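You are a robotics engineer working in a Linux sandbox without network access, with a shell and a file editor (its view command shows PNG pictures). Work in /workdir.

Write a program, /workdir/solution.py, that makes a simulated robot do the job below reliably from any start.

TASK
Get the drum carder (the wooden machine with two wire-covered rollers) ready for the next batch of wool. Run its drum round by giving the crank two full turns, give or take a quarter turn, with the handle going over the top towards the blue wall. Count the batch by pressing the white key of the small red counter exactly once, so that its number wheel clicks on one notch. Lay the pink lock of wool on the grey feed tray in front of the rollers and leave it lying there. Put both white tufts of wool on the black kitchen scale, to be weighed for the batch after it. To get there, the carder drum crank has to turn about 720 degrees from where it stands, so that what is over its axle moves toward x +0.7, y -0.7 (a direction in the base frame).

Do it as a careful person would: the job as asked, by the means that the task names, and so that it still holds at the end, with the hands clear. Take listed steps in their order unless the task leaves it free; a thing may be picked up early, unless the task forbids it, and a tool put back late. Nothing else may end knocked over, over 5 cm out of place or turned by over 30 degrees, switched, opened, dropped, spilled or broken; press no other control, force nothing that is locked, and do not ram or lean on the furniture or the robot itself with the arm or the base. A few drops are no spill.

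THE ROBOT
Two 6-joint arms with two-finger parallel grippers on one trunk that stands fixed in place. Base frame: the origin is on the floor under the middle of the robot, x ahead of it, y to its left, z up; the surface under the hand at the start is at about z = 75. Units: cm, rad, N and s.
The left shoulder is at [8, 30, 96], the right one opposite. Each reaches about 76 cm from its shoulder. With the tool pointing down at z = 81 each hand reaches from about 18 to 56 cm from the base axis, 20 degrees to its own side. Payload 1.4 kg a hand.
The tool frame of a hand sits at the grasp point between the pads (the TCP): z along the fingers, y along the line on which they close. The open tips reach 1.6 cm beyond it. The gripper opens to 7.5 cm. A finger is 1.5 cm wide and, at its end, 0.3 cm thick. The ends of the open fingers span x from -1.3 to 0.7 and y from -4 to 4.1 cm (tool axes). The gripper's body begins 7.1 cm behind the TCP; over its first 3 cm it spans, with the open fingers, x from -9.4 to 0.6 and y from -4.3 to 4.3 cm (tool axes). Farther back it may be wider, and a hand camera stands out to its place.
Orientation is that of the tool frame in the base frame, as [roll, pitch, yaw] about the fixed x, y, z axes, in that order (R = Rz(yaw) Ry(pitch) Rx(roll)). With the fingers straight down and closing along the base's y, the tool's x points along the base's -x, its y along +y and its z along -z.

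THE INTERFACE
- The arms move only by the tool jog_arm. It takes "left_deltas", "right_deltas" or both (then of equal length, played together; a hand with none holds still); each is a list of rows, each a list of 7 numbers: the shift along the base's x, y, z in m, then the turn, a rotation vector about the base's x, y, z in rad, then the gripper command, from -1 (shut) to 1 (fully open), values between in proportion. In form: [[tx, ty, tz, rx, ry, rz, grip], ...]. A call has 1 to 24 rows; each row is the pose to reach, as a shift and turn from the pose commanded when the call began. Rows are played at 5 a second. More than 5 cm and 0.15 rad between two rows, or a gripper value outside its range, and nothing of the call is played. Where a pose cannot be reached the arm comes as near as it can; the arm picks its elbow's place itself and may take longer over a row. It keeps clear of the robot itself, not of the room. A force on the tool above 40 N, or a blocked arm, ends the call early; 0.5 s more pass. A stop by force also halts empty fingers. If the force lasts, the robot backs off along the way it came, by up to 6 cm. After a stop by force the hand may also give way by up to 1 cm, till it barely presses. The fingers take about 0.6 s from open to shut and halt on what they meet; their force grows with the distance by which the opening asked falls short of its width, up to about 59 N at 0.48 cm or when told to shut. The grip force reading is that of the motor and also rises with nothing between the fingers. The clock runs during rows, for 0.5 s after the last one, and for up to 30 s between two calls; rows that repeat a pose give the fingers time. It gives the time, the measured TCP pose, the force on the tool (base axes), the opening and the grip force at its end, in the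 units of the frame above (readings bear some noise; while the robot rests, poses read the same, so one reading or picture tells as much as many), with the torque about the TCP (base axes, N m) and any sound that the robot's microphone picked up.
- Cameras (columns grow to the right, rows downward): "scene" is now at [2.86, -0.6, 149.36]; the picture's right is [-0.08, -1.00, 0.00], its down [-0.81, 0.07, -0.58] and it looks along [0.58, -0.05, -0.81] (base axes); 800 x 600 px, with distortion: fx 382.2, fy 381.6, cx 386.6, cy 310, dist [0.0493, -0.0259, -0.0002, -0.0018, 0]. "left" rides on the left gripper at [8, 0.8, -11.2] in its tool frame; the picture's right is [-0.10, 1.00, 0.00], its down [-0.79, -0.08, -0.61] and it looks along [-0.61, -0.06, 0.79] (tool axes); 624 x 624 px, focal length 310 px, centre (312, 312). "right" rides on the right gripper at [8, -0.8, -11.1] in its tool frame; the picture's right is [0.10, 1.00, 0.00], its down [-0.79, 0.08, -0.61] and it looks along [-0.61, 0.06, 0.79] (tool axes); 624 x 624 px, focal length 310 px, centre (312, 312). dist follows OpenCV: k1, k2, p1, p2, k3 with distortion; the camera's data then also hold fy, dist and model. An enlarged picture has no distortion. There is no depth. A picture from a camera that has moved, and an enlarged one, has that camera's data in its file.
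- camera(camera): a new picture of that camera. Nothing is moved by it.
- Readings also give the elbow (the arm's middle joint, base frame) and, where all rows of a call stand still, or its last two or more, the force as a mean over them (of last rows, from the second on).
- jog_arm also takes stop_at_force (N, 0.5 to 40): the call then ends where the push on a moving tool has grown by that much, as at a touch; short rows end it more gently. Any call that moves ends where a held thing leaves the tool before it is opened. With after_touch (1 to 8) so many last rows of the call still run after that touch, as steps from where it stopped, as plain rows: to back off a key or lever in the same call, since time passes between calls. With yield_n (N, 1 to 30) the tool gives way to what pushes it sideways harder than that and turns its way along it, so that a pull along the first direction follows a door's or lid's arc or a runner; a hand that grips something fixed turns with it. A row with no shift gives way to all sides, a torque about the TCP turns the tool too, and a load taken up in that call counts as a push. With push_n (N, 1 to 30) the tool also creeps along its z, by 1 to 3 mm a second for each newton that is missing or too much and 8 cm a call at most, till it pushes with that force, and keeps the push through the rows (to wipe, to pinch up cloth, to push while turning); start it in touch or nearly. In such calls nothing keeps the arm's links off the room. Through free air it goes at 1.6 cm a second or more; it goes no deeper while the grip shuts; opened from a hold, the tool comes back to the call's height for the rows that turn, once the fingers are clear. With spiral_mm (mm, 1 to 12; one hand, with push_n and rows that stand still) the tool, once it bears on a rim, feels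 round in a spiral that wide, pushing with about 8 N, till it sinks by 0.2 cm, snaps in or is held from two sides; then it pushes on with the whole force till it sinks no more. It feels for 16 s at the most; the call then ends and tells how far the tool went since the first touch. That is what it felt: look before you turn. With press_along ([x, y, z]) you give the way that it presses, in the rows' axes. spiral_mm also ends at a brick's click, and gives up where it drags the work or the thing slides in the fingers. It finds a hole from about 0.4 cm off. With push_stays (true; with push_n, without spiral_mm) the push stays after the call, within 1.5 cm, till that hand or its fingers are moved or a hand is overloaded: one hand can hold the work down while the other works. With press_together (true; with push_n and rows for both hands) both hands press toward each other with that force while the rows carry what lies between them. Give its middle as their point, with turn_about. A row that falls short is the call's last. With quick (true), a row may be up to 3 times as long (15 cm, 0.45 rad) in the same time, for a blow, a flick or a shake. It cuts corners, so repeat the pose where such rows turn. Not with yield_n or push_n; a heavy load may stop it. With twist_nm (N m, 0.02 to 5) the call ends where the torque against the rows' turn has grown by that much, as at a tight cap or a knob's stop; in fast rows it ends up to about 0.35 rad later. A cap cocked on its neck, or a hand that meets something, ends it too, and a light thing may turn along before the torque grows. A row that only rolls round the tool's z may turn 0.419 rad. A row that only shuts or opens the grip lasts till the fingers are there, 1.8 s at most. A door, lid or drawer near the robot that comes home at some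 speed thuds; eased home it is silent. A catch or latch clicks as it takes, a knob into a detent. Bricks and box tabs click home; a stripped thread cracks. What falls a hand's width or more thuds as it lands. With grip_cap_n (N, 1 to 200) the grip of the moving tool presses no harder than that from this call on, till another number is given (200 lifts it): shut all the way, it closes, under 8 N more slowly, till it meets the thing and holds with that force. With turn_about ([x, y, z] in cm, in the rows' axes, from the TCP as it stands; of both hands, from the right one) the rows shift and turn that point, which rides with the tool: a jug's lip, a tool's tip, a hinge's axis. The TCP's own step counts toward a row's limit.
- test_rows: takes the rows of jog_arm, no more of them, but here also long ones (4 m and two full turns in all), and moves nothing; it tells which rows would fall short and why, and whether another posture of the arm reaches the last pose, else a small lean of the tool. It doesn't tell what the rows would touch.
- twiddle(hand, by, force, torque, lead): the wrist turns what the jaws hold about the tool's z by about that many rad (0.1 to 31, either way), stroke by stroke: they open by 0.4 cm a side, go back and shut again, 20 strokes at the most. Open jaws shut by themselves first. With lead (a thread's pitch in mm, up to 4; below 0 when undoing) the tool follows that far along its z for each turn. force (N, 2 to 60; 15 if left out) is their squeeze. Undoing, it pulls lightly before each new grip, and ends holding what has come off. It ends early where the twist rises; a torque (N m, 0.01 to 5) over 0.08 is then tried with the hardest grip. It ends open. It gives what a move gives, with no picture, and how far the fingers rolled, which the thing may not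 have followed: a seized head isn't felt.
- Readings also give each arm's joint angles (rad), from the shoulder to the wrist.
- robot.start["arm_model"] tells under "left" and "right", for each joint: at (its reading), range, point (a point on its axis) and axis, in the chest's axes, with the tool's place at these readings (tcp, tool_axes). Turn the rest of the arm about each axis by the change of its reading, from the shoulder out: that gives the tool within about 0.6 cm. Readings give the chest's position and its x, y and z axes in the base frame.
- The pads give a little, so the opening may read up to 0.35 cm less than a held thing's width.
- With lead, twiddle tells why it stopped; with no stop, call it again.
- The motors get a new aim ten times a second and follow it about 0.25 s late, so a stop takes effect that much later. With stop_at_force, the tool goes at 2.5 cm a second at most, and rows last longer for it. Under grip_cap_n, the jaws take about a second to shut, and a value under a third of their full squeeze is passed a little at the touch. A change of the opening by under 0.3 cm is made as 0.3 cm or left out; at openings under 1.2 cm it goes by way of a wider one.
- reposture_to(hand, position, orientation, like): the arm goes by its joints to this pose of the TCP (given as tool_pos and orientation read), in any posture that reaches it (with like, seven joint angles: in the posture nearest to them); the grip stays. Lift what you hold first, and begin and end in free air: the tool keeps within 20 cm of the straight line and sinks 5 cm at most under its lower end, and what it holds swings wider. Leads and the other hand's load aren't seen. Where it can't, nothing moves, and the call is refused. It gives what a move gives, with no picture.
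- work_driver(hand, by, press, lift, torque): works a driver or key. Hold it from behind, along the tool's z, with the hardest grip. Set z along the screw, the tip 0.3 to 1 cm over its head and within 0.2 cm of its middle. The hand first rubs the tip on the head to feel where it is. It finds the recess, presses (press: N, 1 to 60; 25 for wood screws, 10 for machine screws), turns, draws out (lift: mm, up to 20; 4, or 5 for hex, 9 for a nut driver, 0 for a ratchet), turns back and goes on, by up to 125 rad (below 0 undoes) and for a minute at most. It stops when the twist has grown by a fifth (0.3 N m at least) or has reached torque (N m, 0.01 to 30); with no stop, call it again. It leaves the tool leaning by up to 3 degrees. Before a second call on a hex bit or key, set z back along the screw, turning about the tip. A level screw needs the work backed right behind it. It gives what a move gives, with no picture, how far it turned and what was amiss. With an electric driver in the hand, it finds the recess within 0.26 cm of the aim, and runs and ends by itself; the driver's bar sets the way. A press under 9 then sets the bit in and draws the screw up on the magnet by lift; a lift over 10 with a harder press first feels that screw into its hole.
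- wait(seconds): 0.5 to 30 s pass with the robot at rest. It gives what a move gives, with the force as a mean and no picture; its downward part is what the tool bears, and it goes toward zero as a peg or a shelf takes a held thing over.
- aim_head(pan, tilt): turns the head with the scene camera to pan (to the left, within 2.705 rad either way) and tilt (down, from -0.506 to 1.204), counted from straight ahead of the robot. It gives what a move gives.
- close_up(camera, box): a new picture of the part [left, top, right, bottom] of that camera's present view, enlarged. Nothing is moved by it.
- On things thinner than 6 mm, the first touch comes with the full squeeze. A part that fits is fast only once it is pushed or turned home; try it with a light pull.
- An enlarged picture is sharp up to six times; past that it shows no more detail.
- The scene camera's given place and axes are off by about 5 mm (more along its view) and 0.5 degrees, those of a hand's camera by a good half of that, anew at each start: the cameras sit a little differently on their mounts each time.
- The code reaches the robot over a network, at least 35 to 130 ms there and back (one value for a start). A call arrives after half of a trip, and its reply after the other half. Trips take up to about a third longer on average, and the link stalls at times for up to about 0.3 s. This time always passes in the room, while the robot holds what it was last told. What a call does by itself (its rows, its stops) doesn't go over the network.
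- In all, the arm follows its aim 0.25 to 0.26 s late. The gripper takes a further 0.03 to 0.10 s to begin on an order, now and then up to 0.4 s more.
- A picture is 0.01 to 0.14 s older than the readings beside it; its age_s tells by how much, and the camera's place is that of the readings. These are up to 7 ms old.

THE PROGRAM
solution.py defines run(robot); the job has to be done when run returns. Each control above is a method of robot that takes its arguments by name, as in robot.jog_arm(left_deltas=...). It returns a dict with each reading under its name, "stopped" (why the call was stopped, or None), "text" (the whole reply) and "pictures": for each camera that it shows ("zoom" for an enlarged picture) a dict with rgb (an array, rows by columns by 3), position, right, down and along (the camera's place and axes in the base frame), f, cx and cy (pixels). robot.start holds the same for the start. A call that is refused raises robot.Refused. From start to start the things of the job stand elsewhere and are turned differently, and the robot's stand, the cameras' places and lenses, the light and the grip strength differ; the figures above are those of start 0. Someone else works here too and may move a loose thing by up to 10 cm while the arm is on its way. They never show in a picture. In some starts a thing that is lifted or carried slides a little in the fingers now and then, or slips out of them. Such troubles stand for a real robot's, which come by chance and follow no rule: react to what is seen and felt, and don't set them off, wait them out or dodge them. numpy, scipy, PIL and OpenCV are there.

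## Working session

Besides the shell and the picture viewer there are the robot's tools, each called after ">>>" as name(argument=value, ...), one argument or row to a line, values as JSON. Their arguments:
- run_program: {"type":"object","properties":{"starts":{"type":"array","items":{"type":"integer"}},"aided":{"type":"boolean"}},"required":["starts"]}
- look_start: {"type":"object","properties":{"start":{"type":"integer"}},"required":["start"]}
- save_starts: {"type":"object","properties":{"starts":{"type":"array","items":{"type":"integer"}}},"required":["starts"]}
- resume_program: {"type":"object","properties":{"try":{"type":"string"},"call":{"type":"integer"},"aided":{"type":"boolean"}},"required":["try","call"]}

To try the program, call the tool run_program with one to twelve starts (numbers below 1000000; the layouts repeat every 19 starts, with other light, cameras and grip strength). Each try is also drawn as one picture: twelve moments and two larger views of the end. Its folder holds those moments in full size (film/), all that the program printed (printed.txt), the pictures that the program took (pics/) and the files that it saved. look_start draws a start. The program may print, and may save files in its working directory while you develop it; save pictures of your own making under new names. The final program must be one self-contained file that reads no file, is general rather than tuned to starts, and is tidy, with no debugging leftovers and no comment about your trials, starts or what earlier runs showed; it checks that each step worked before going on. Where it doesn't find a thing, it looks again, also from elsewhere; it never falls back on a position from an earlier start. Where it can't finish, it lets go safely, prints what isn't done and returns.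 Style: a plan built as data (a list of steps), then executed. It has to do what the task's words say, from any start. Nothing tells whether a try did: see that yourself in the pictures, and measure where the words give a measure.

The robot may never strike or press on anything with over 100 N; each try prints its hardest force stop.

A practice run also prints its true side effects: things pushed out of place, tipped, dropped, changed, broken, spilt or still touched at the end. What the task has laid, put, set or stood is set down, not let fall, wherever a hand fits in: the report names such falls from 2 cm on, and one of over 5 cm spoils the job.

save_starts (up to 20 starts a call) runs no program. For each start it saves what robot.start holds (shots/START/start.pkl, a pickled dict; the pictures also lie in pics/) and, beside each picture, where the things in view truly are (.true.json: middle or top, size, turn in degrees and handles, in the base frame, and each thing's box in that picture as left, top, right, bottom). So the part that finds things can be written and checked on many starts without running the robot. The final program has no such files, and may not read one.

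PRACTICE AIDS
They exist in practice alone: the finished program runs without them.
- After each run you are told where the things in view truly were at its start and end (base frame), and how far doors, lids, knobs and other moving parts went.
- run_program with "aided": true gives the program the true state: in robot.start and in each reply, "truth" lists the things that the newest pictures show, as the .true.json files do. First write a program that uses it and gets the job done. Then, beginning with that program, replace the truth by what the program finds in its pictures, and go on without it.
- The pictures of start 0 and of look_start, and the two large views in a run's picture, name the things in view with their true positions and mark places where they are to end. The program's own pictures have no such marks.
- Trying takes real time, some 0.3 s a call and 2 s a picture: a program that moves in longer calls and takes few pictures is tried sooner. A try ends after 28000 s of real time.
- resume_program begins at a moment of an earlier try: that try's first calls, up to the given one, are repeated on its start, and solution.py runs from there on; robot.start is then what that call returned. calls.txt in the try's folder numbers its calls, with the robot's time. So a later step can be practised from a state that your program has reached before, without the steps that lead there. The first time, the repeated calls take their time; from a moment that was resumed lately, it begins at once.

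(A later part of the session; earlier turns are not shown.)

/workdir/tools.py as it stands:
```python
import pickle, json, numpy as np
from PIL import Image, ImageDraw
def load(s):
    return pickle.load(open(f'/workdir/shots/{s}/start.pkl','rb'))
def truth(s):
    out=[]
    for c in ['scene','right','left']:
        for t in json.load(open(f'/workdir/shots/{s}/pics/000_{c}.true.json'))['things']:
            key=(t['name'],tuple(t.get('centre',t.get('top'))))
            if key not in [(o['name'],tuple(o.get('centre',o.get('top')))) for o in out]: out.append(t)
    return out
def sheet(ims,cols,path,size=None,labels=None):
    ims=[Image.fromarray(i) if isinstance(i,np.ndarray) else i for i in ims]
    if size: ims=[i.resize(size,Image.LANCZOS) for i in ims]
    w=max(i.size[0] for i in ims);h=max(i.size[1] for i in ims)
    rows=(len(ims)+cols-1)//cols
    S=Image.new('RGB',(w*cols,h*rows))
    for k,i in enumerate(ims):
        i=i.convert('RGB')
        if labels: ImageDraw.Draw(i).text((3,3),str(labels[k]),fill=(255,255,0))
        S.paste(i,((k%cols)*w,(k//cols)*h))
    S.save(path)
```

View /workdir/tmp/a.png

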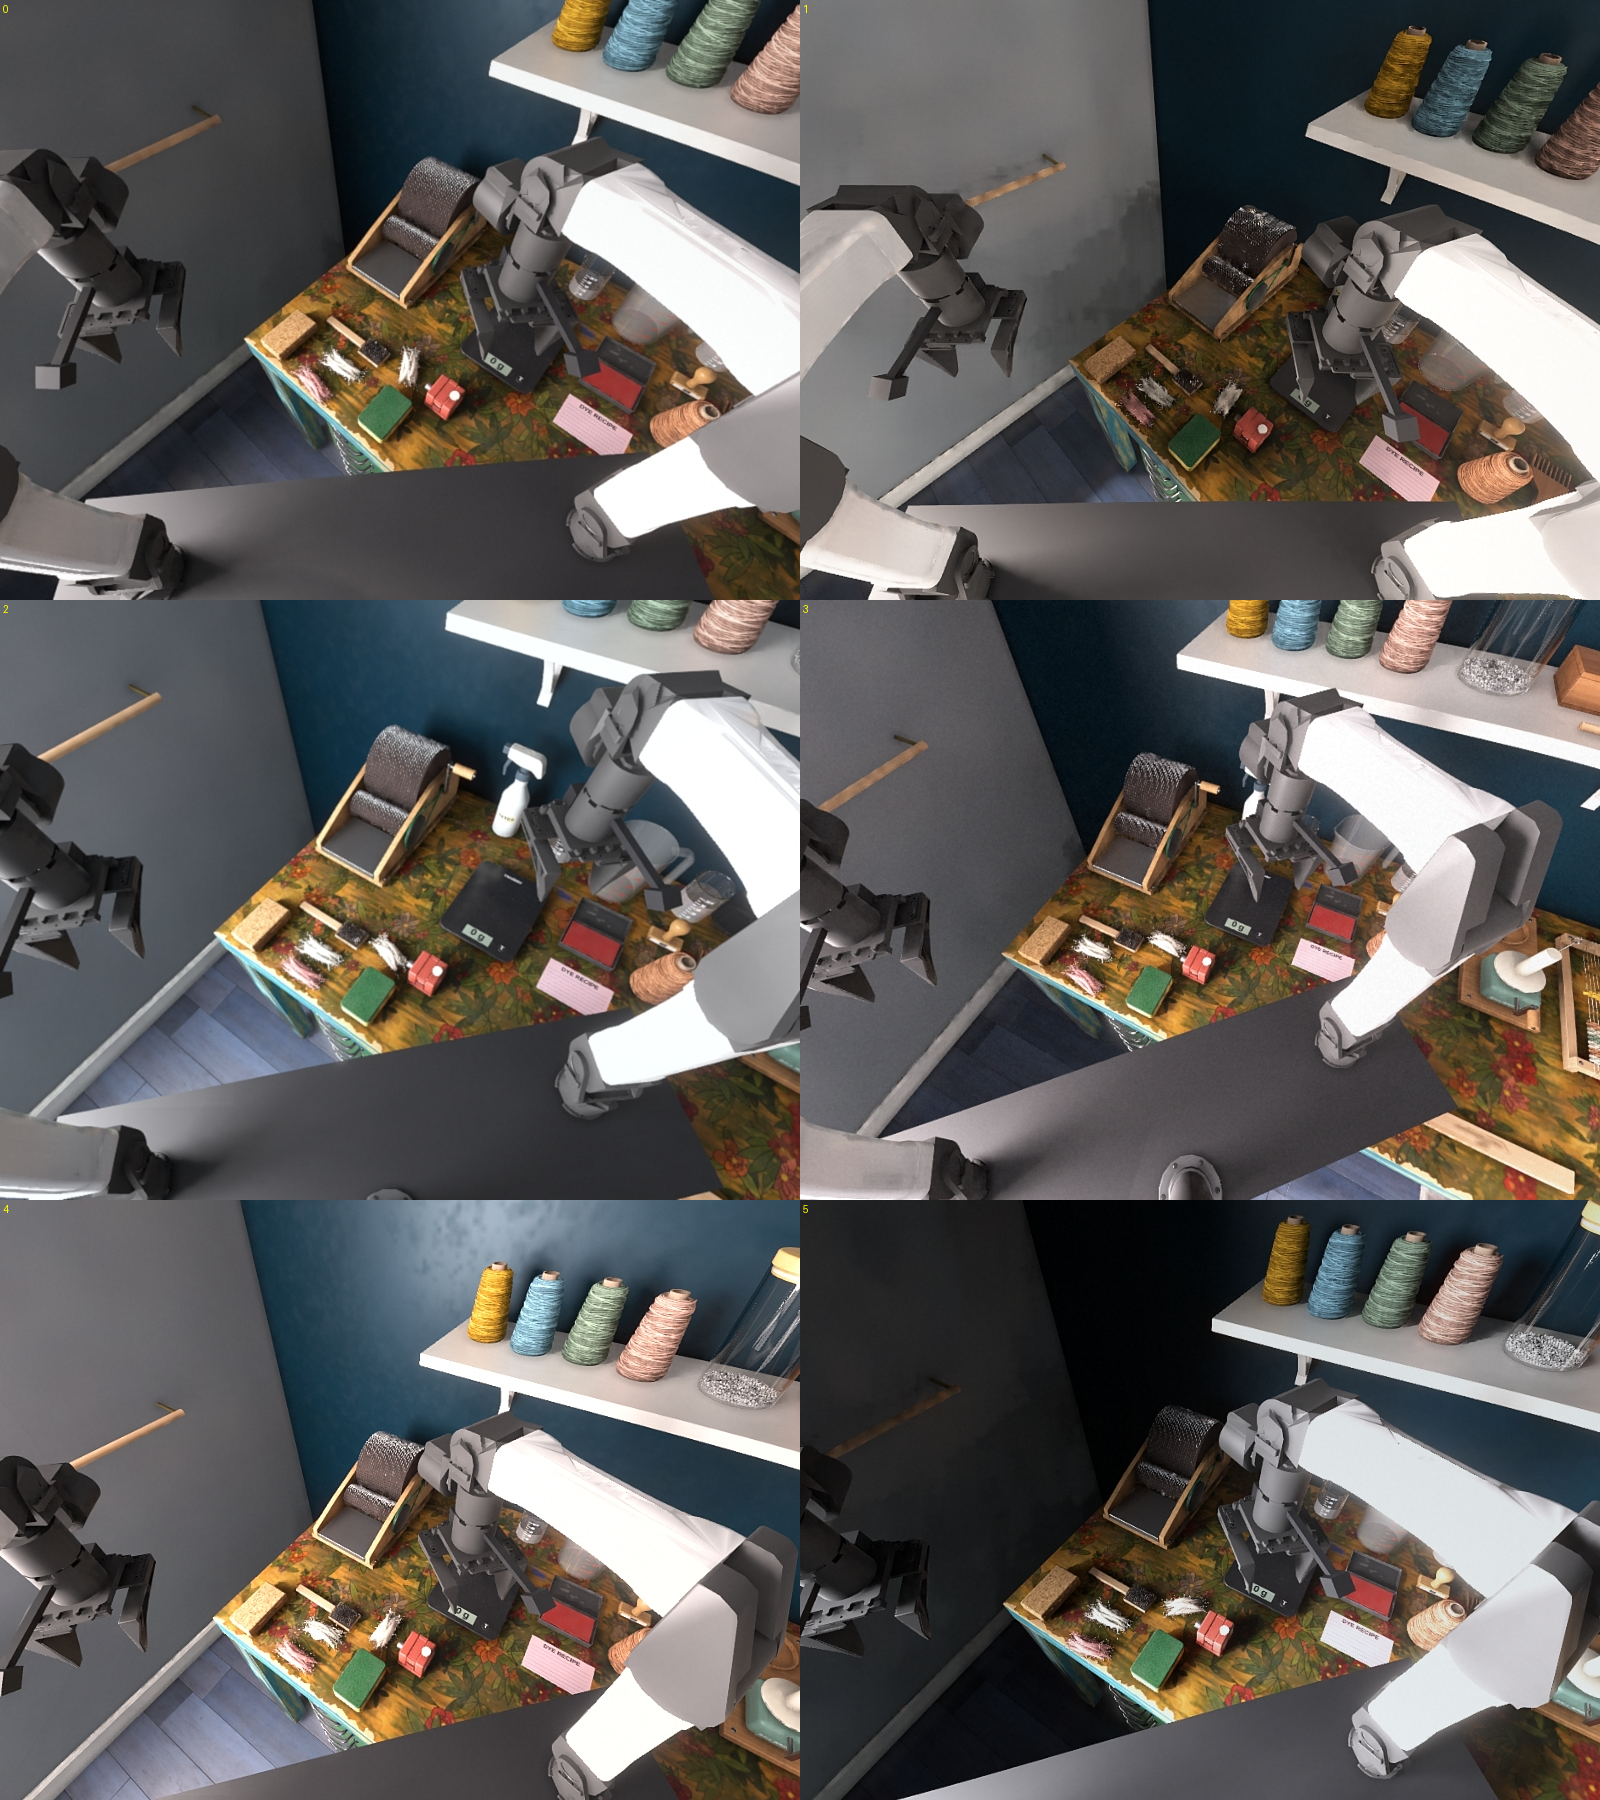

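View /workdir/tmp/c.png

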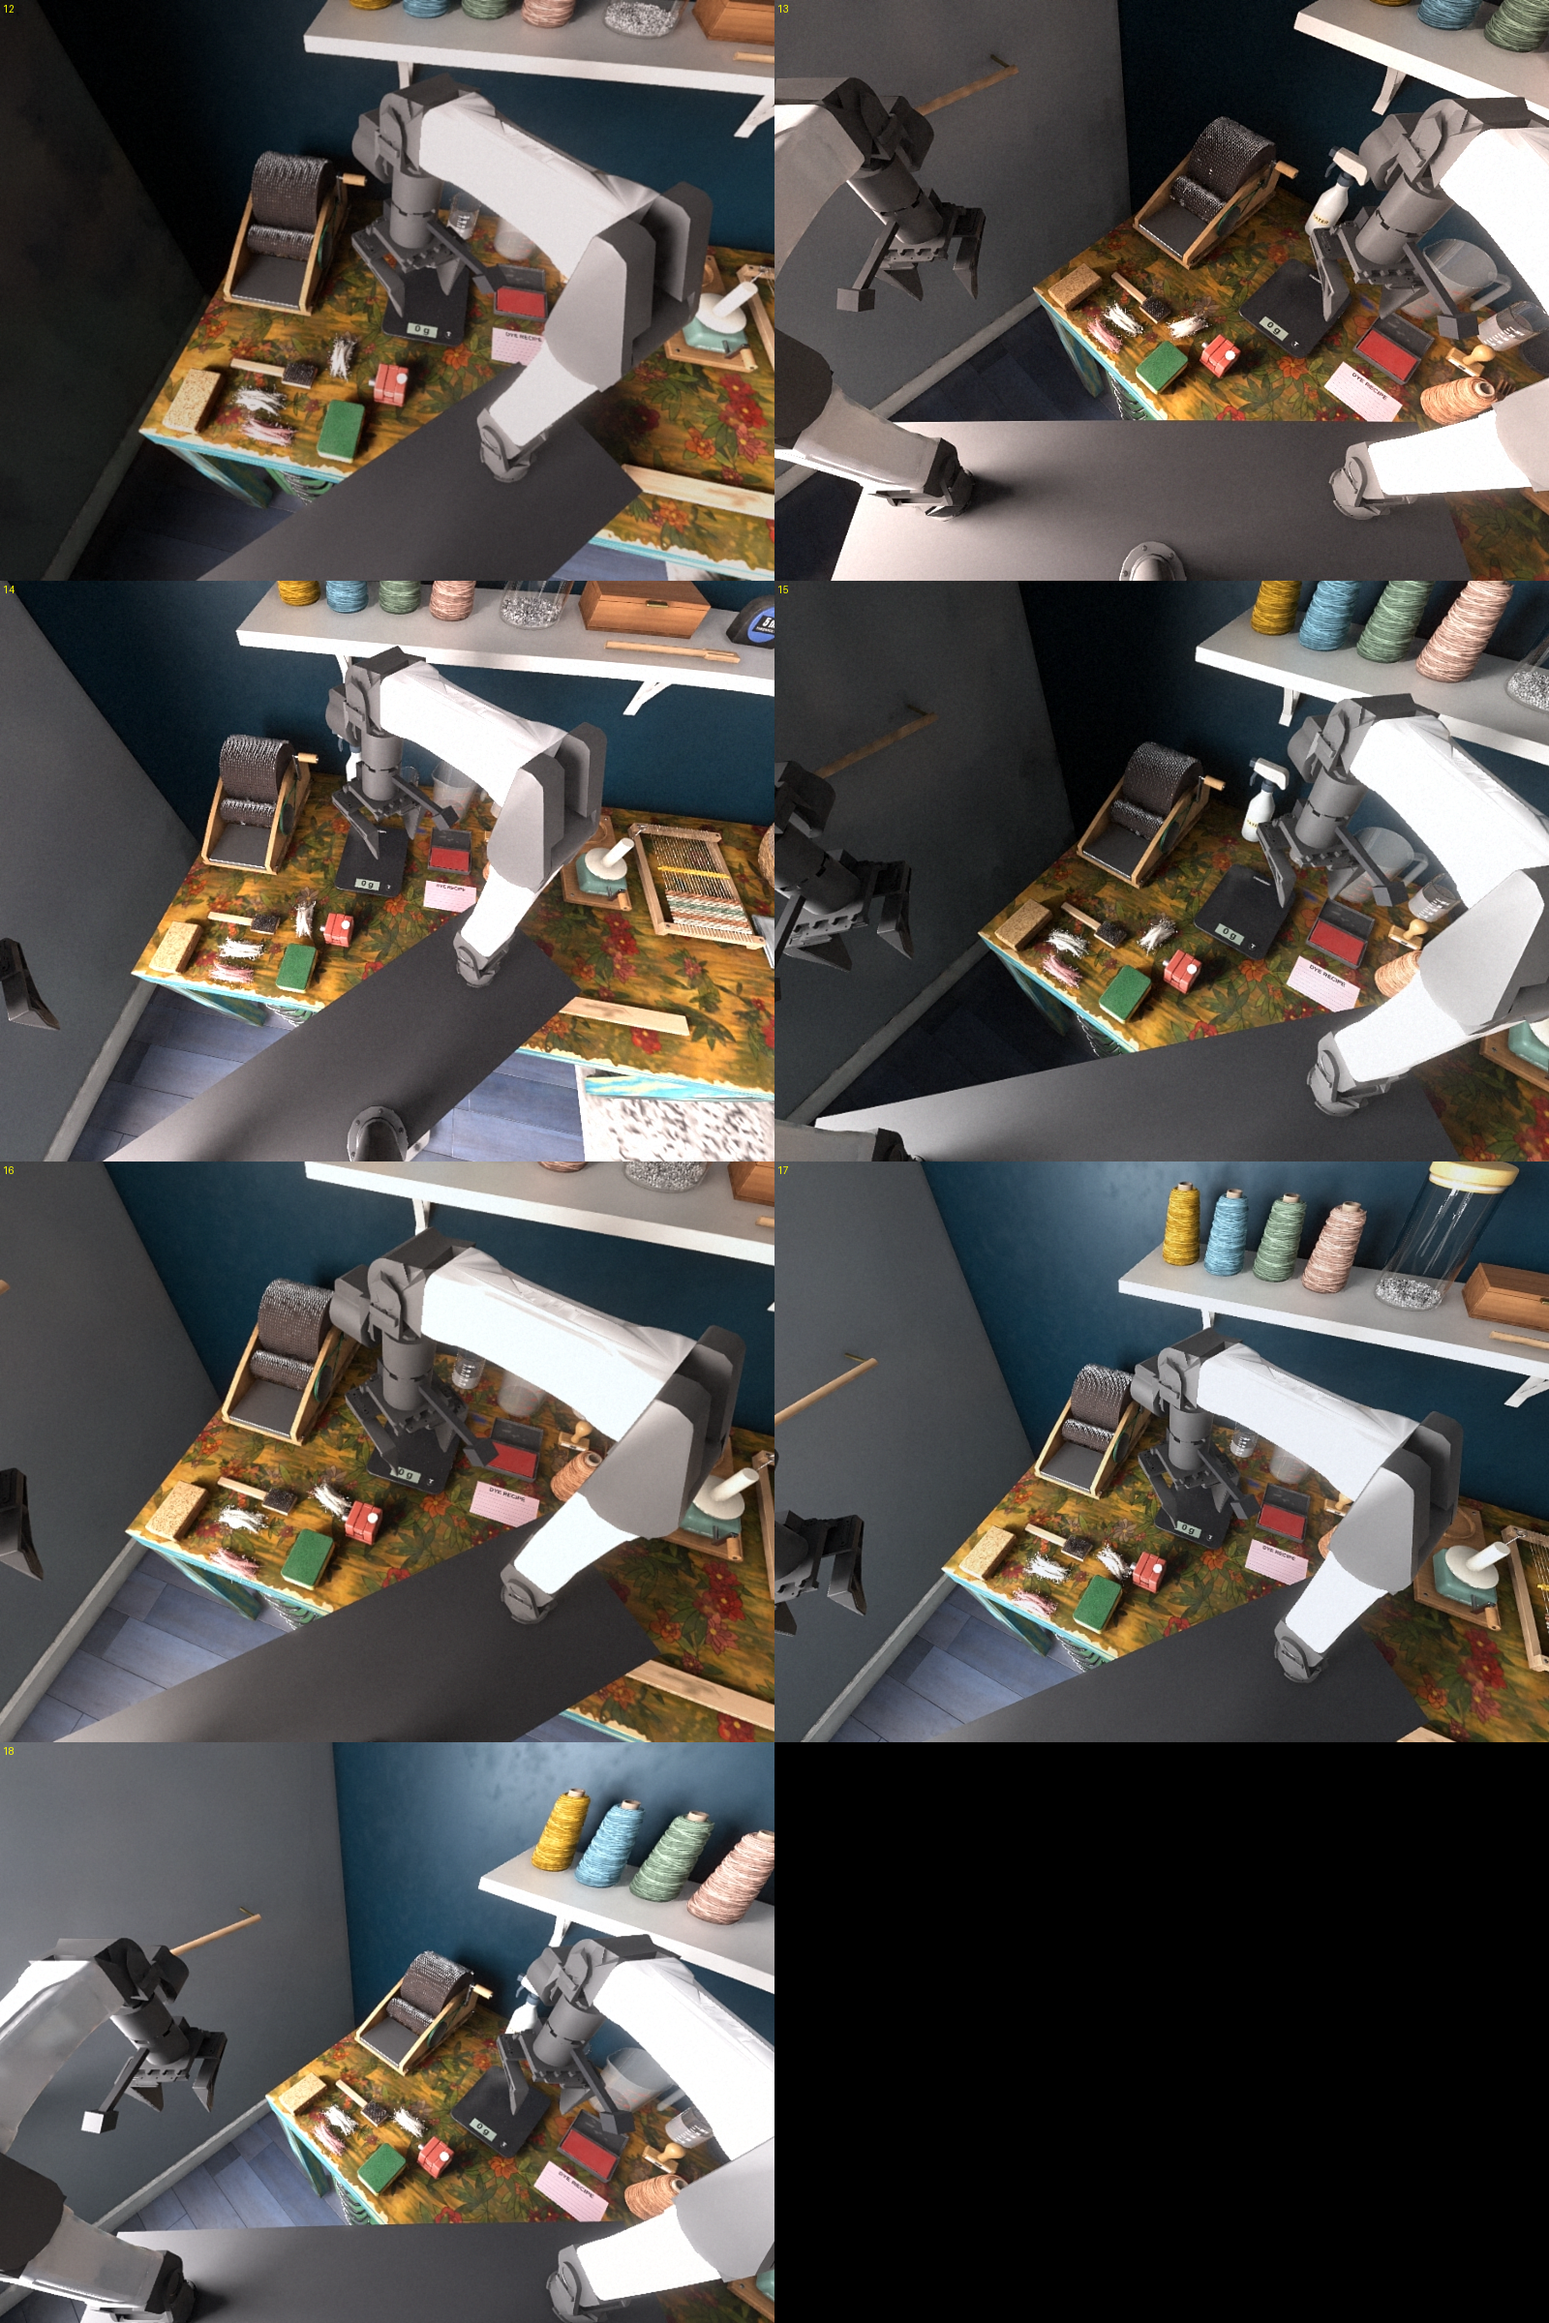

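>>> look_start(
  start=12,
)

```text
time: 0.0
left_tool_pos: [30.62, 29.77, 103.31]
left_orientation: [-3.136, 0.003, 3.133]
left_contact_force: [0.9, -0.9, 0.2]
left_ft_torque: [-0.03, -0.01, -0.01]
left_gripper_width: 7.51
left_finger_force: 0.1
left_joint angles: [0.005, 0.084, 0.0, 1.525, 1.529, 1.566, -0.003]
left_elbow: [10.18, 30.0, 122.32]
right_tool_pos: [26.92, -28.83, 103.39]
right_orientation: [3.135, 0.005, 3.141]
right_contact_force: [1.0, 0.5, -0.7]
right_ft_torque: [0.01, 0.01, -0.02]
right_gripper_width: 7.51
right_finger_force: 0.1
right_joint angles: [0.042, -0.058, 0.0, 1.665, 1.527, 1.564, 0.042]
right_elbow: [6.5, -29.98, 122.41]
chest position: [-0.01, -0.0, 96.01]
chest axes: [[1.0, 0.0, 0.0], [0.0, 1.0, 0.0], [0.0, 0.0, 1.0]]
head pan, tilt: [-0.579, 0.951]
pictures: runs/002_start12/pics/000_scene.png, runs/002_start12/pics/000_right.png, runs/002_start12/pics/000_left.png
```

```bash
cd /workdir; cat > kin.py <<'E'
import numpy as np, cv2
from scipy.spatial.transform import Rotation as Rot
def rv(v): return Rot.from_rotvec(np.asarray(v,float)).as_matrix()
def logR(R): return Rot.from_matrix(R).as_rotvec()
def rpy(o): return Rot.from_euler('xyz',o).as_matrix()
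def to_rpy(R): return Rot.from_matrix(R).as_euler('xyz')
def unit(v): v=np.asarray(v,float); return v/np.linalg.norm(v)
class Arm:
    def __init__(s,start,side):
        m=start['arm_model'][side]; s.idx=[0,1,3,4,5,6]
        c=np.array(start['chest position'])
        s.at=np.array(m['at'])[s.idx]; s.rng=np.array(m['range'])[s.idx]
        s.pt=np.array(m['point'])[s.idx]+c; s.ax=np.array([unit(m['axis'][i]) for i in s.idx])
        s.tcp=np.array(m['tcp'])+c; s.R0=Rot.from_matrix(np.array(m['tool_axes']).T).as_matrix()
    def fk(s,q,full=False):
        R=np.eye(3);t=np.zeros(3);P=[];A=[]
        for i in range(6):
            p=R@s.pt[i]+t;a=R@s.ax[i];P.append(p);A.append(a)
            D=cv2.Rodrigues(a*(q[i]-s.at[i]))[0];R=D@R;t=D@(t-p)+p
        if full: return R@s.tcp+t,R@s.R0,np.array(P),np.array(A)
        return R@s.tcp+t,R@s.R0
    def ik(s,p,R,q0=None):
        q=(s.at if q0 is None else np.array(q0)).copy()
        for it in range(80):
            x,Rx,P,A=s.fk(q,True)
            e=np.r_[p-x,20*logR(R@Rx.T)]
            if np.linalg.norm(e)<0.01: break
            J=np.vstack([np.cross(A,x-P).T,20*A.T])
            dq=np.linalg.solve(J.T@J+1.0*np.eye(6),J.T@e)
            dq*=min(1,0.4/np.abs(dq).max())
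            q=np.clip(q+dq,s.rng[:,0],s.rng[:,1])
        return q,np.linalg.norm(e)
def frame(z,y):
    z=unit(z);y=np.asarray(y,float);y=unit(y-z*(y@z));return np.c_[np.cross(y,z),y,z]
def project(c,P):
    P=np.atleast_2d(P)-np.array(c['position']);X=P@np.array([c['right'],c['down'],c['along']]).T
    x=X[:,0]/X[:,2];y=X[:,1]/X[:,2]
    if c.get('dist') is not None:
        k1,k2,p1,p2,k3=c['dist'];r=x*x+y*y;g=1+k1*r+k2*r*r+k3*r**3
        x,y=x*g+2*p1*x*y+p2*(r+2*x*x),y*g+p1*(r+2*y*y)+2*p2*x*y
    return np.c_[c['f']*x+c['cx'],c.get('fy',c['f'])*y+c['cy']]
def rays(c,uv):
    uv=np.atleast_2d(np.asarray(uv,float))
    K=np.array([[c['f'],0,c['cx']],[0,c.get('fy',c['f']),c['cy']],[0,0,1]])
    d=np.array(c['dist'],float) if c.get('dist') is not None else np.zeros(5)
    n=cv2.undistortPoints(uv[:,None],K,d)[:,0]
    D=np.c_[n,np.ones(len(n))]@np.array([c['right'],c['down'],c['along']])
    return D/np.linalg.norm(D,axis=1,keepdims=True)
def on_z(c,uv,z):
    D=rays(c,uv);o=np.array(c['position']);return o+D*((z-o[2])/D[:,2:3])
def tri(obs):
    A=np.zeros((3,3));b=np.zeros(3)
    for c,uv in obs:
        d=rays(c,uv)[0];M=np.eye(3)-np.outer(d,d);A+=M;b+=M@np.array(c['position'])
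    return np.linalg.solve(A,b)
E
cat > solution.py <<'E'
import sys, os, pickle
import numpy as np
sys.path.insert(0,'/workdir')
from kin import *
def run(robot):
    print(os.getcwd(), os.listdir('.'))
    s=robot.start
    p=np.array(s['right_tool_pos'])
    goal=np.array([22,-42,104.])
    n=8
    r=robot.jog_arm(right_deltas=[list((goal-p)/100*(k+1)/n)+[0,0,0,1] for k in range(n)])
    print(r['text']); print(r.keys(), r['pictures'].keys())
    r=robot.aim_head(pan=-0.25,tilt=0.9)
    print(r['text'],r['pictures'].keys())
    c=robot.camera(camera='scene')
    print(c['text'])
    c=c['pictures']['scene']
    for P,w in [((72,-20,85),110),((69.5,-30,88),67),((31,-14,79),50),((39,0,76),100),((44,-33,76),90),((62,-45,82),100)]:
        u,v=project(c,np.array(P,float))[0]
        z=robot.close_up(camera='scene',box=[int(u-w),int(v-w*.75),int(u+w),int(v+w*.75)])
        print(z['text'],{k:(v if k!='rgb' else v.shape) for k,v in z['pictures']['zoom'].items()})
E
```

```text
(no output)
```

>>> run_program(
  starts=[0],
)

```text
start 0: the program ran to its end; ended at 4 s after 9 calls; force stops 0; side effects: none; picture: runs/003_start0/film.png
truly, at the start (base frame, cm): carder drum crank middle [79.5, -20.2, 85.8], turned to 0.0 degrees (shut 0.0, open 360.0); counter key middle [29.8, -15.4, 80.7], slid to -0.0 (shut 0.0, open 0.5); lock of wool middle [36.8, 12.2, 76.0], turned 37.0 degrees; feed tray of the carder top [63.8, -4.4, 78.0], turned -135.0 degrees; lock of wool middle [40.3, 6.4, 76.0], turned -135.0 degrees; kitchen scale pan top [45.1, -33.8, 76.8], turned -135.0 degrees; wisp of wool middle [39.1, -8.1, 76.1], turned -14.0 degrees; number wheel middle [31.1, -13.6, 77.7], turned to -0.0 degrees (shut 0.0, open 360.0); row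 counter middle [31.1, -14.1, 77.5], turned -135.0 degrees; kitchen scale tare button middle [33.9, -30.3, 76.9], slid to -0.0 (shut 0.0, open 0.2); sponge middle [29.0, -2.1, 76.6]; kitchen scale middle [43.8, -32.5, 75.9], turned -135.0 degrees; sanding block middle [48.8, 17.7, 76.5], turned -45.0 degrees; index card middle [23.7, -42.1, 75.0], turned -135.0 degrees; wire drum brush middle [47.0, 3.2, 76.1], turned -135.0 degrees; ink pad middle [34.6, -51.6, 75.8], turned -135.0 degrees
truly, at the end (base frame, cm): carder drum crank middle [79.5, -20.2, 85.8], turned to 0.0 degrees (shut 0.0, open 360.0); counter key middle [29.8, -15.4, 80.7], slid to -0.0 (shut 0.0, open 0.5); lock of wool middle [36.8, 12.2, 76.0], turned 37.0 degrees; feed tray of the carder top [63.8, -4.4, 78.0], turned -135.0 degrees; lock of wool middle [40.3, 6.4, 76.0], turned -135.0 degrees; kitchen scale pan top [45.1, -33.8, 76.8], turned -135.0 degrees; wisp of wool middle [39.1, -8.1, 76.1], turned -14.0 degrees; kitchen scale tare button middle [33.9, -30.3, 76.9], slid to -0.0 (shut 0.0, open 0.2); row counter middle [31.1, -14.1, 77.5], turned -135.0 degrees; number wheel middle [31.1, -13.6, 77.7], turned to -0.0 degrees (shut 0.0, open 360.0); index card middle [23.7, -42.1, 75.0], turned -135.0 degrees; kitchen scale middle [43.8, -32.5, 75.9], turned -135.0 degrees; sanding block middle [48.8, 17.7, 76.5], turned -45.0 degrees; ink pad middle [34.6, -51.6, 75.8], turned -135.0 degrees; cone of yarn middle [21.6, -56.2, 80.9], turned -135.0 degrees; sponge middle [29.0, -2.1, 76.6]
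truly, parts that move: carder drum crank turns from 0 (shut) to 360 (open) degrees: 0 at the start, 0 to 0 on the way, 0 at the end; counter key slides from 0 (shut) to 5 (open) mm: -0 at the start, -0 to -0 on the way, -0 at the end; number wheel turns from 0 (shut) to 360 (open) degrees: -0 at the start, -0 to -0 on the way, -0 at the end; kitchen scale tare button slides from 0 (shut) to 2 (open) mm: -0 at the start, -0 to -0 on the way, -0 at the end
2]
left_contact_force: [0.6, -0.4, 0.1]
left_ft_torque: [0.01, -0.03, 0.0]
left_gripper_width: 7.5
left_finger_force: 0.1
left_joint angles: [-0.005, 0.084, 0.0, 1.525, 1.531, 1.574, -0.005]
left_elbow: [10.19, 30.0, 122.31]
right_tool_pos: [25.11, -28.92, 103.18]
right_orientation: [3.14, 0.002, 3.14]
right_contact_force: [2.3, 0.8, 1.0]
right_ft_torque: [-0.05, -0.01, 0.0]
right_gripper_width: 7.5
right_finger_force: 0.0
right_joint angles: [0.045, -0.122, 0.0, 1.733, 1.529, 1.569, 0.049]
right_elbow: [4.8, -30.1, 122.21]
chest position: [-0.02, -0.01, 96.0]
chest axes: [[1.0, 0.0, 0.0], [0.0, 1.0, 0.0], [0.0, 0.0, 1.0]]
head pan, tilt: [-0.248, 0.902] dict_keys([])
taken
3.65 times; it has an f, cx and cy of its own {'position': array([  2.92,  -1.9 , 149.71]), 'right': array([-0.2452, -0.9695,  0.    ]), 'down': array([-0.7604,  0.1923, -0.6204]), 'along': array([ 0.6015, -0.1521, -0.7843]), 'f': 1394.9, 'cx': 390.6, 'cy': 534.7, 'age_s': 0.038, 'rgb': (602, 800, 3)}
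5.98 times; it has an f, cx and cy of its own {'position': array([  2.92,  -1.9 , 149.71]), 'right': array([-0.2452, -0.9695,  0.    ]), 'down': array([-0.7604,  0.1923, -0.6204]), 'along': array([ 0.6015, -0.1521, -0.7843]), 'f': 2284.7, 'cx': 135.3, 'cy': 738.5, 'age_s': 0.024, 'rgb': (602, 800, 3)}
8.02 times; it has an f, cx and cy of its own {'position': array([  2.92,  -1.9 , 149.71]), 'right': array([-0.2452, -0.9695,  0.    ]), 'down': array([-0.7604,  0.1923, -0.6204]), 'along': array([ 0.6015, -0.1521, -0.7843]), 'f': 3063.5, 'cx': 204.4, 'cy': -526.3, 'age_s': 0.02, 'rgb': (602, 800, 3)}
4.03 times; it has an f, cx and cy of its own {'position': array([  2.92,  -1.9 , 149.71]), 'right': array([-0.2452, -0.9695,  0.    ]), 'down': array([-0.7604,  0.1923, -0.6204]), 'along': array([ 0.6015, -0.1521, -0.7843]), 'f': 1540.2, 'cx': 609.0, 'cy': -59.6, 'age_s': 0.016, 'rgb': (602, 800, 3)}
4.46 times; it has an f, cx and cy of its own {'position': array([  2.92,  -1.9 , 149.71]), 'right': array([-0.2452, -0.9695,  0.    ]), 'down': array([-0.7604,  0.1923, -0.6204]), 'along': array([ 0.6015, -0.1521, -0.7843]), 'f': 1705.4, 'cx': 12.6, 'cy': 138.3, 'age_s': 0.046, 'rgb': (602, 800, 3)}
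4.02 times; it has an f, cx and cy of its own {'position': array([  2.92,  -1.9 , 149.71]), 'right': array([-0.2452, -0.9695,  0.    ]), 'down': array([-0.7604,  0.1923, -0.6204]), 'along': array([ 0.6015, -0.1521, -0.7843]), 'f': 1536.3, 'cx': -35.9, 'cy': 484.9, 'age_s': 0.032, 'rgb': (602, 800, 3)}
```

```bash
cd /workdir; R=runs/003_start0; ls $R $R/pics; cat $R/calls.txt; head -30 $R/printed.txt
```

```text
runs/003_start0:
calls.txt
film
film.png
pics
printed.txt
solution.py

runs/003_start0/pics:
000_left.json
000_left.png
000_right.json
000_right.png
000_scene.json
000_scene.png
003_scene.json
003_scene.png
004_zoom.json
004_zoom.png
005_zoom.json
005_zoom.png
006_zoom.json
006_zoom.png
007_zoom.json
007_zoom.png
008_zoom.json
008_zoom.png
009_zoom.json
009_zoom.png
1 1.4 s jog_arm
2 2.6 s aim_head
3 2.7 s camera
4 2.9 s close_up
5 3.0 s close_up
6 3.1 s close_up
7 3.2 s close_up
8 3.4 s close_up
9 3.5 s close_up
/workdir/runs/003_start0 ['.link', 'solution.py', 'printed.txt', 'pics']
time: 1.4
left_tool_pos: [30.55, 30.22, 103.31]
left_orientation: [3.138, 0.002, 3.142]
left_contact_force: [0.5, -0.6, -0.1]
left_ft_torque: [0.03, -0.01, -0.05]
left_gripper_width: 7.5
left_finger_force: 0.0
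left_joint angles: [-0.005, 0.084, 0.0, 1.525, 1.531, 1.574, -0.005]
left_elbow: [10.19, 30.0, 122.31]
right_tool_pos: [25.1, -28.93, 103.19]
right_orientation: [3.14, 0.002, 3.14]
right_contact_force: [2.3, 1.4, 0.5]
right_ft_torque: [-0.03, -0.05, -0.07]
right_gripper_width: 7.5
right_finger_force: 0.0
right_joint angles: [0.045, -0.122, 0.0, 1.733, 1.529, 1.569, 0.047]
right_elbow: [4.8, -30.1, 122.21]
right hand out of reach, approached as far as the arm can: row 4 (row 4: joint 4 at its end (1 is at the shoulder); short by 1.9 cm and 0.0 rad)
right joints allow a turn about the tool's z of: [0.698, -0.873]
chest position: [-0.02, -0.01, 96.0]
chest axes: [[1.0, 0.0, 0.0], [0.0, 1.0, 0.0], [0.0, 0.0, 1.0]]
head pan, tilt: [-0.08, 0.948]
dict_keys(['stopped', 'text', 'time', 'left_tool_pos', 'left_orientation', 'left_contact_force', 'left_ft_torque', 'left_gripper_width', 'left_finger_force', 'left_joint angles', 'left_elbow', 'right_tool_pos', 'right_orientation', 'right_contact_force', 'right_ft_torque', 'right_gripper_width', 'right_finger_force', 'right_joint angles', 'right_elbow', 'right hand out of reach, approached as far as the arm can', "right joints allow a turn about the tool's z of", 'chest position', 'chest axes', 'head pan, tilt', 'pictures']) dict_keys([])
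time: 2.6
left_tool_pos: [30.55, 30.22, 103.31]
left_orientation: [3.138, 0.002, 3.142]
left_contact_force: [0.6, -0.4, 0.1]
left_ft_torque: [0.01, -0.03, 0.0]
left_gripper_width: 7.5
```

```bash
cd /workdir; python3 -c "
from tools import *
R='runs/003_start0/pics/'
sheet([Image.open(R+f'00{i}_zoom.png') for i in (4,5,6,7)],2,'tmp/a.png')"
```

```text
(no output)
```

View /workdir/tmp/a.png

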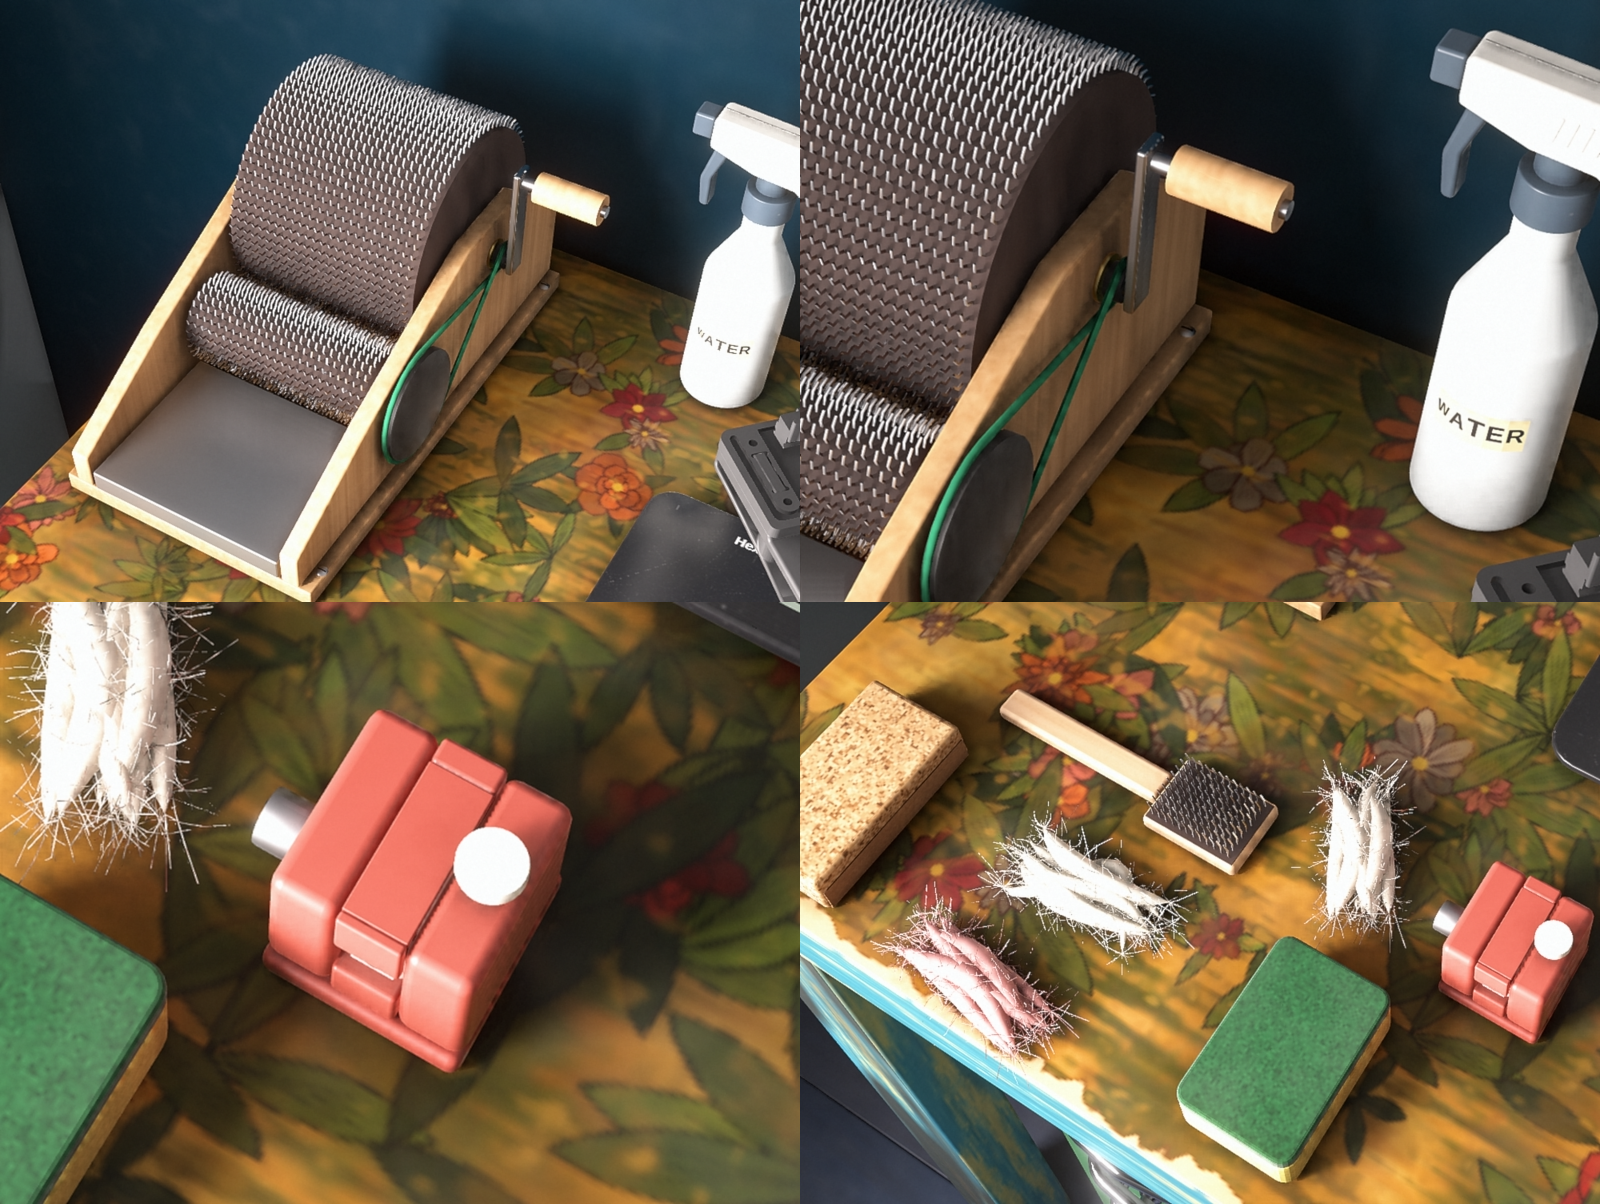

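```bash
cd /workdir; cat >> tools.py <<'E'
def pic(path):
    c=json.load(open(path+'.json')); c['rgb']=np.array(Image.open(path+'.png').convert('RGB')); return c
E
python3 -c "
from tools import *; from kin import *
np.set_printoptions(precision=1,suppress=True)
R='runs/003_start0/pics/'
a=pic(R+'004_zoom'); b=pic(R+'005_zoom'); k=pic(R+'006_zoom')
O=np.array([79.5,-20.2,0]); F=np.array([[.7071,-.7071,0],[-.7071,-.7071,0],[0,0,1]])  # u: to the wall, w: toward the crank
L=lambda P:(np.atleast_2d(P)-O)@F.T
print('handle px',project(b,[69.5,-30.2,92.5]),'key',project(k,[29.8,-15.4,81.1]),'tray',project(a,[63.8,-4.4,78]))
print('handle ends',L(on_z(b,[[375,170],[485,208],[352,160]],92.5)))
print('handle dia', 52/b['f']*np.linalg.norm(np.array([69.5,-30.2,92.5])-b['position']))
print('key dia', 78/k['f']*np.linalg.norm(np.array([29.8,-15.4,81.1])-k['position']))
print('bottle base',on_z(b,[[680,485]],75),L(on_z(b,[[680,485]],75)))
print('tray corners',L(on_z(a,[[95,474],[277,568],[197,360],[343,425]],78)))
print('base corners',L(on_z(a,[[70,478],[310,597],[558,275]],76.2)))
print('wall foot',L(on_z(b,[[420,272],[790,410]],75)))
print('L things', L([[63.8,-4.4,78],[31.1,-14.1,77.5],[29.8,-15.4,81.1],[45.1,-33.8,76.8],[43.8,-32.5,75.9],[8,-30,96],[8,30,96],[33.9,-30.3,77]]))
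B=on_z(b,[[680,485]],75)[0]
for z in (90,95,97,100): print(z,project(b,[B[0],B[1],z]))
# shelf
d0=load(0)['pictures']['scene'];d12=load(12)['pictures']['scene']
"

```

```text
handle px [[419.8 211.6]] key [[480.7 304.3]] tray [[203.5 500.5]]
handle ends [[ 1.4 11.5 92.5]
 [ 1.5 16.2 92.5]
 [ 1.5 10.4 92.5]]
handle dia 2.099213062413077
key dia 1.9073924398605264
bottle base [[ 68.4 -44.1  75. ]] [[ 9.1 24.8 75. ]]
tray corners [[-24.1  -7.8  78. ]
 [-24.5   7.3  78. ]
 [-11.7  -8.2  78. ]
 [-11.7   4.3  78. ]]
base corners [[-24.2 -10.3  76.2]
 [-24.3   9.6  76.2]
 [ 12.    9.4  76.2]]
wall foot [[16.3  8.  75. ]
 [16.4 27.3 75. ]]
L things [[-22.3  -0.1  78. ]
 [-38.5  29.9  77.5]
 [-38.5  31.7  81.1]
 [-14.7  33.9  76.8]
 [-16.5  33.9  75.9]
 [-43.6  57.5  96. ]
 [-86.1  15.1  96. ]
 [-25.1  39.4  77. ]]
90 [[749.1 223.2]]
95 [[776.2 120.6]]
97 [[787.7  77. ]]
100 [[805.8   8.5]]
```

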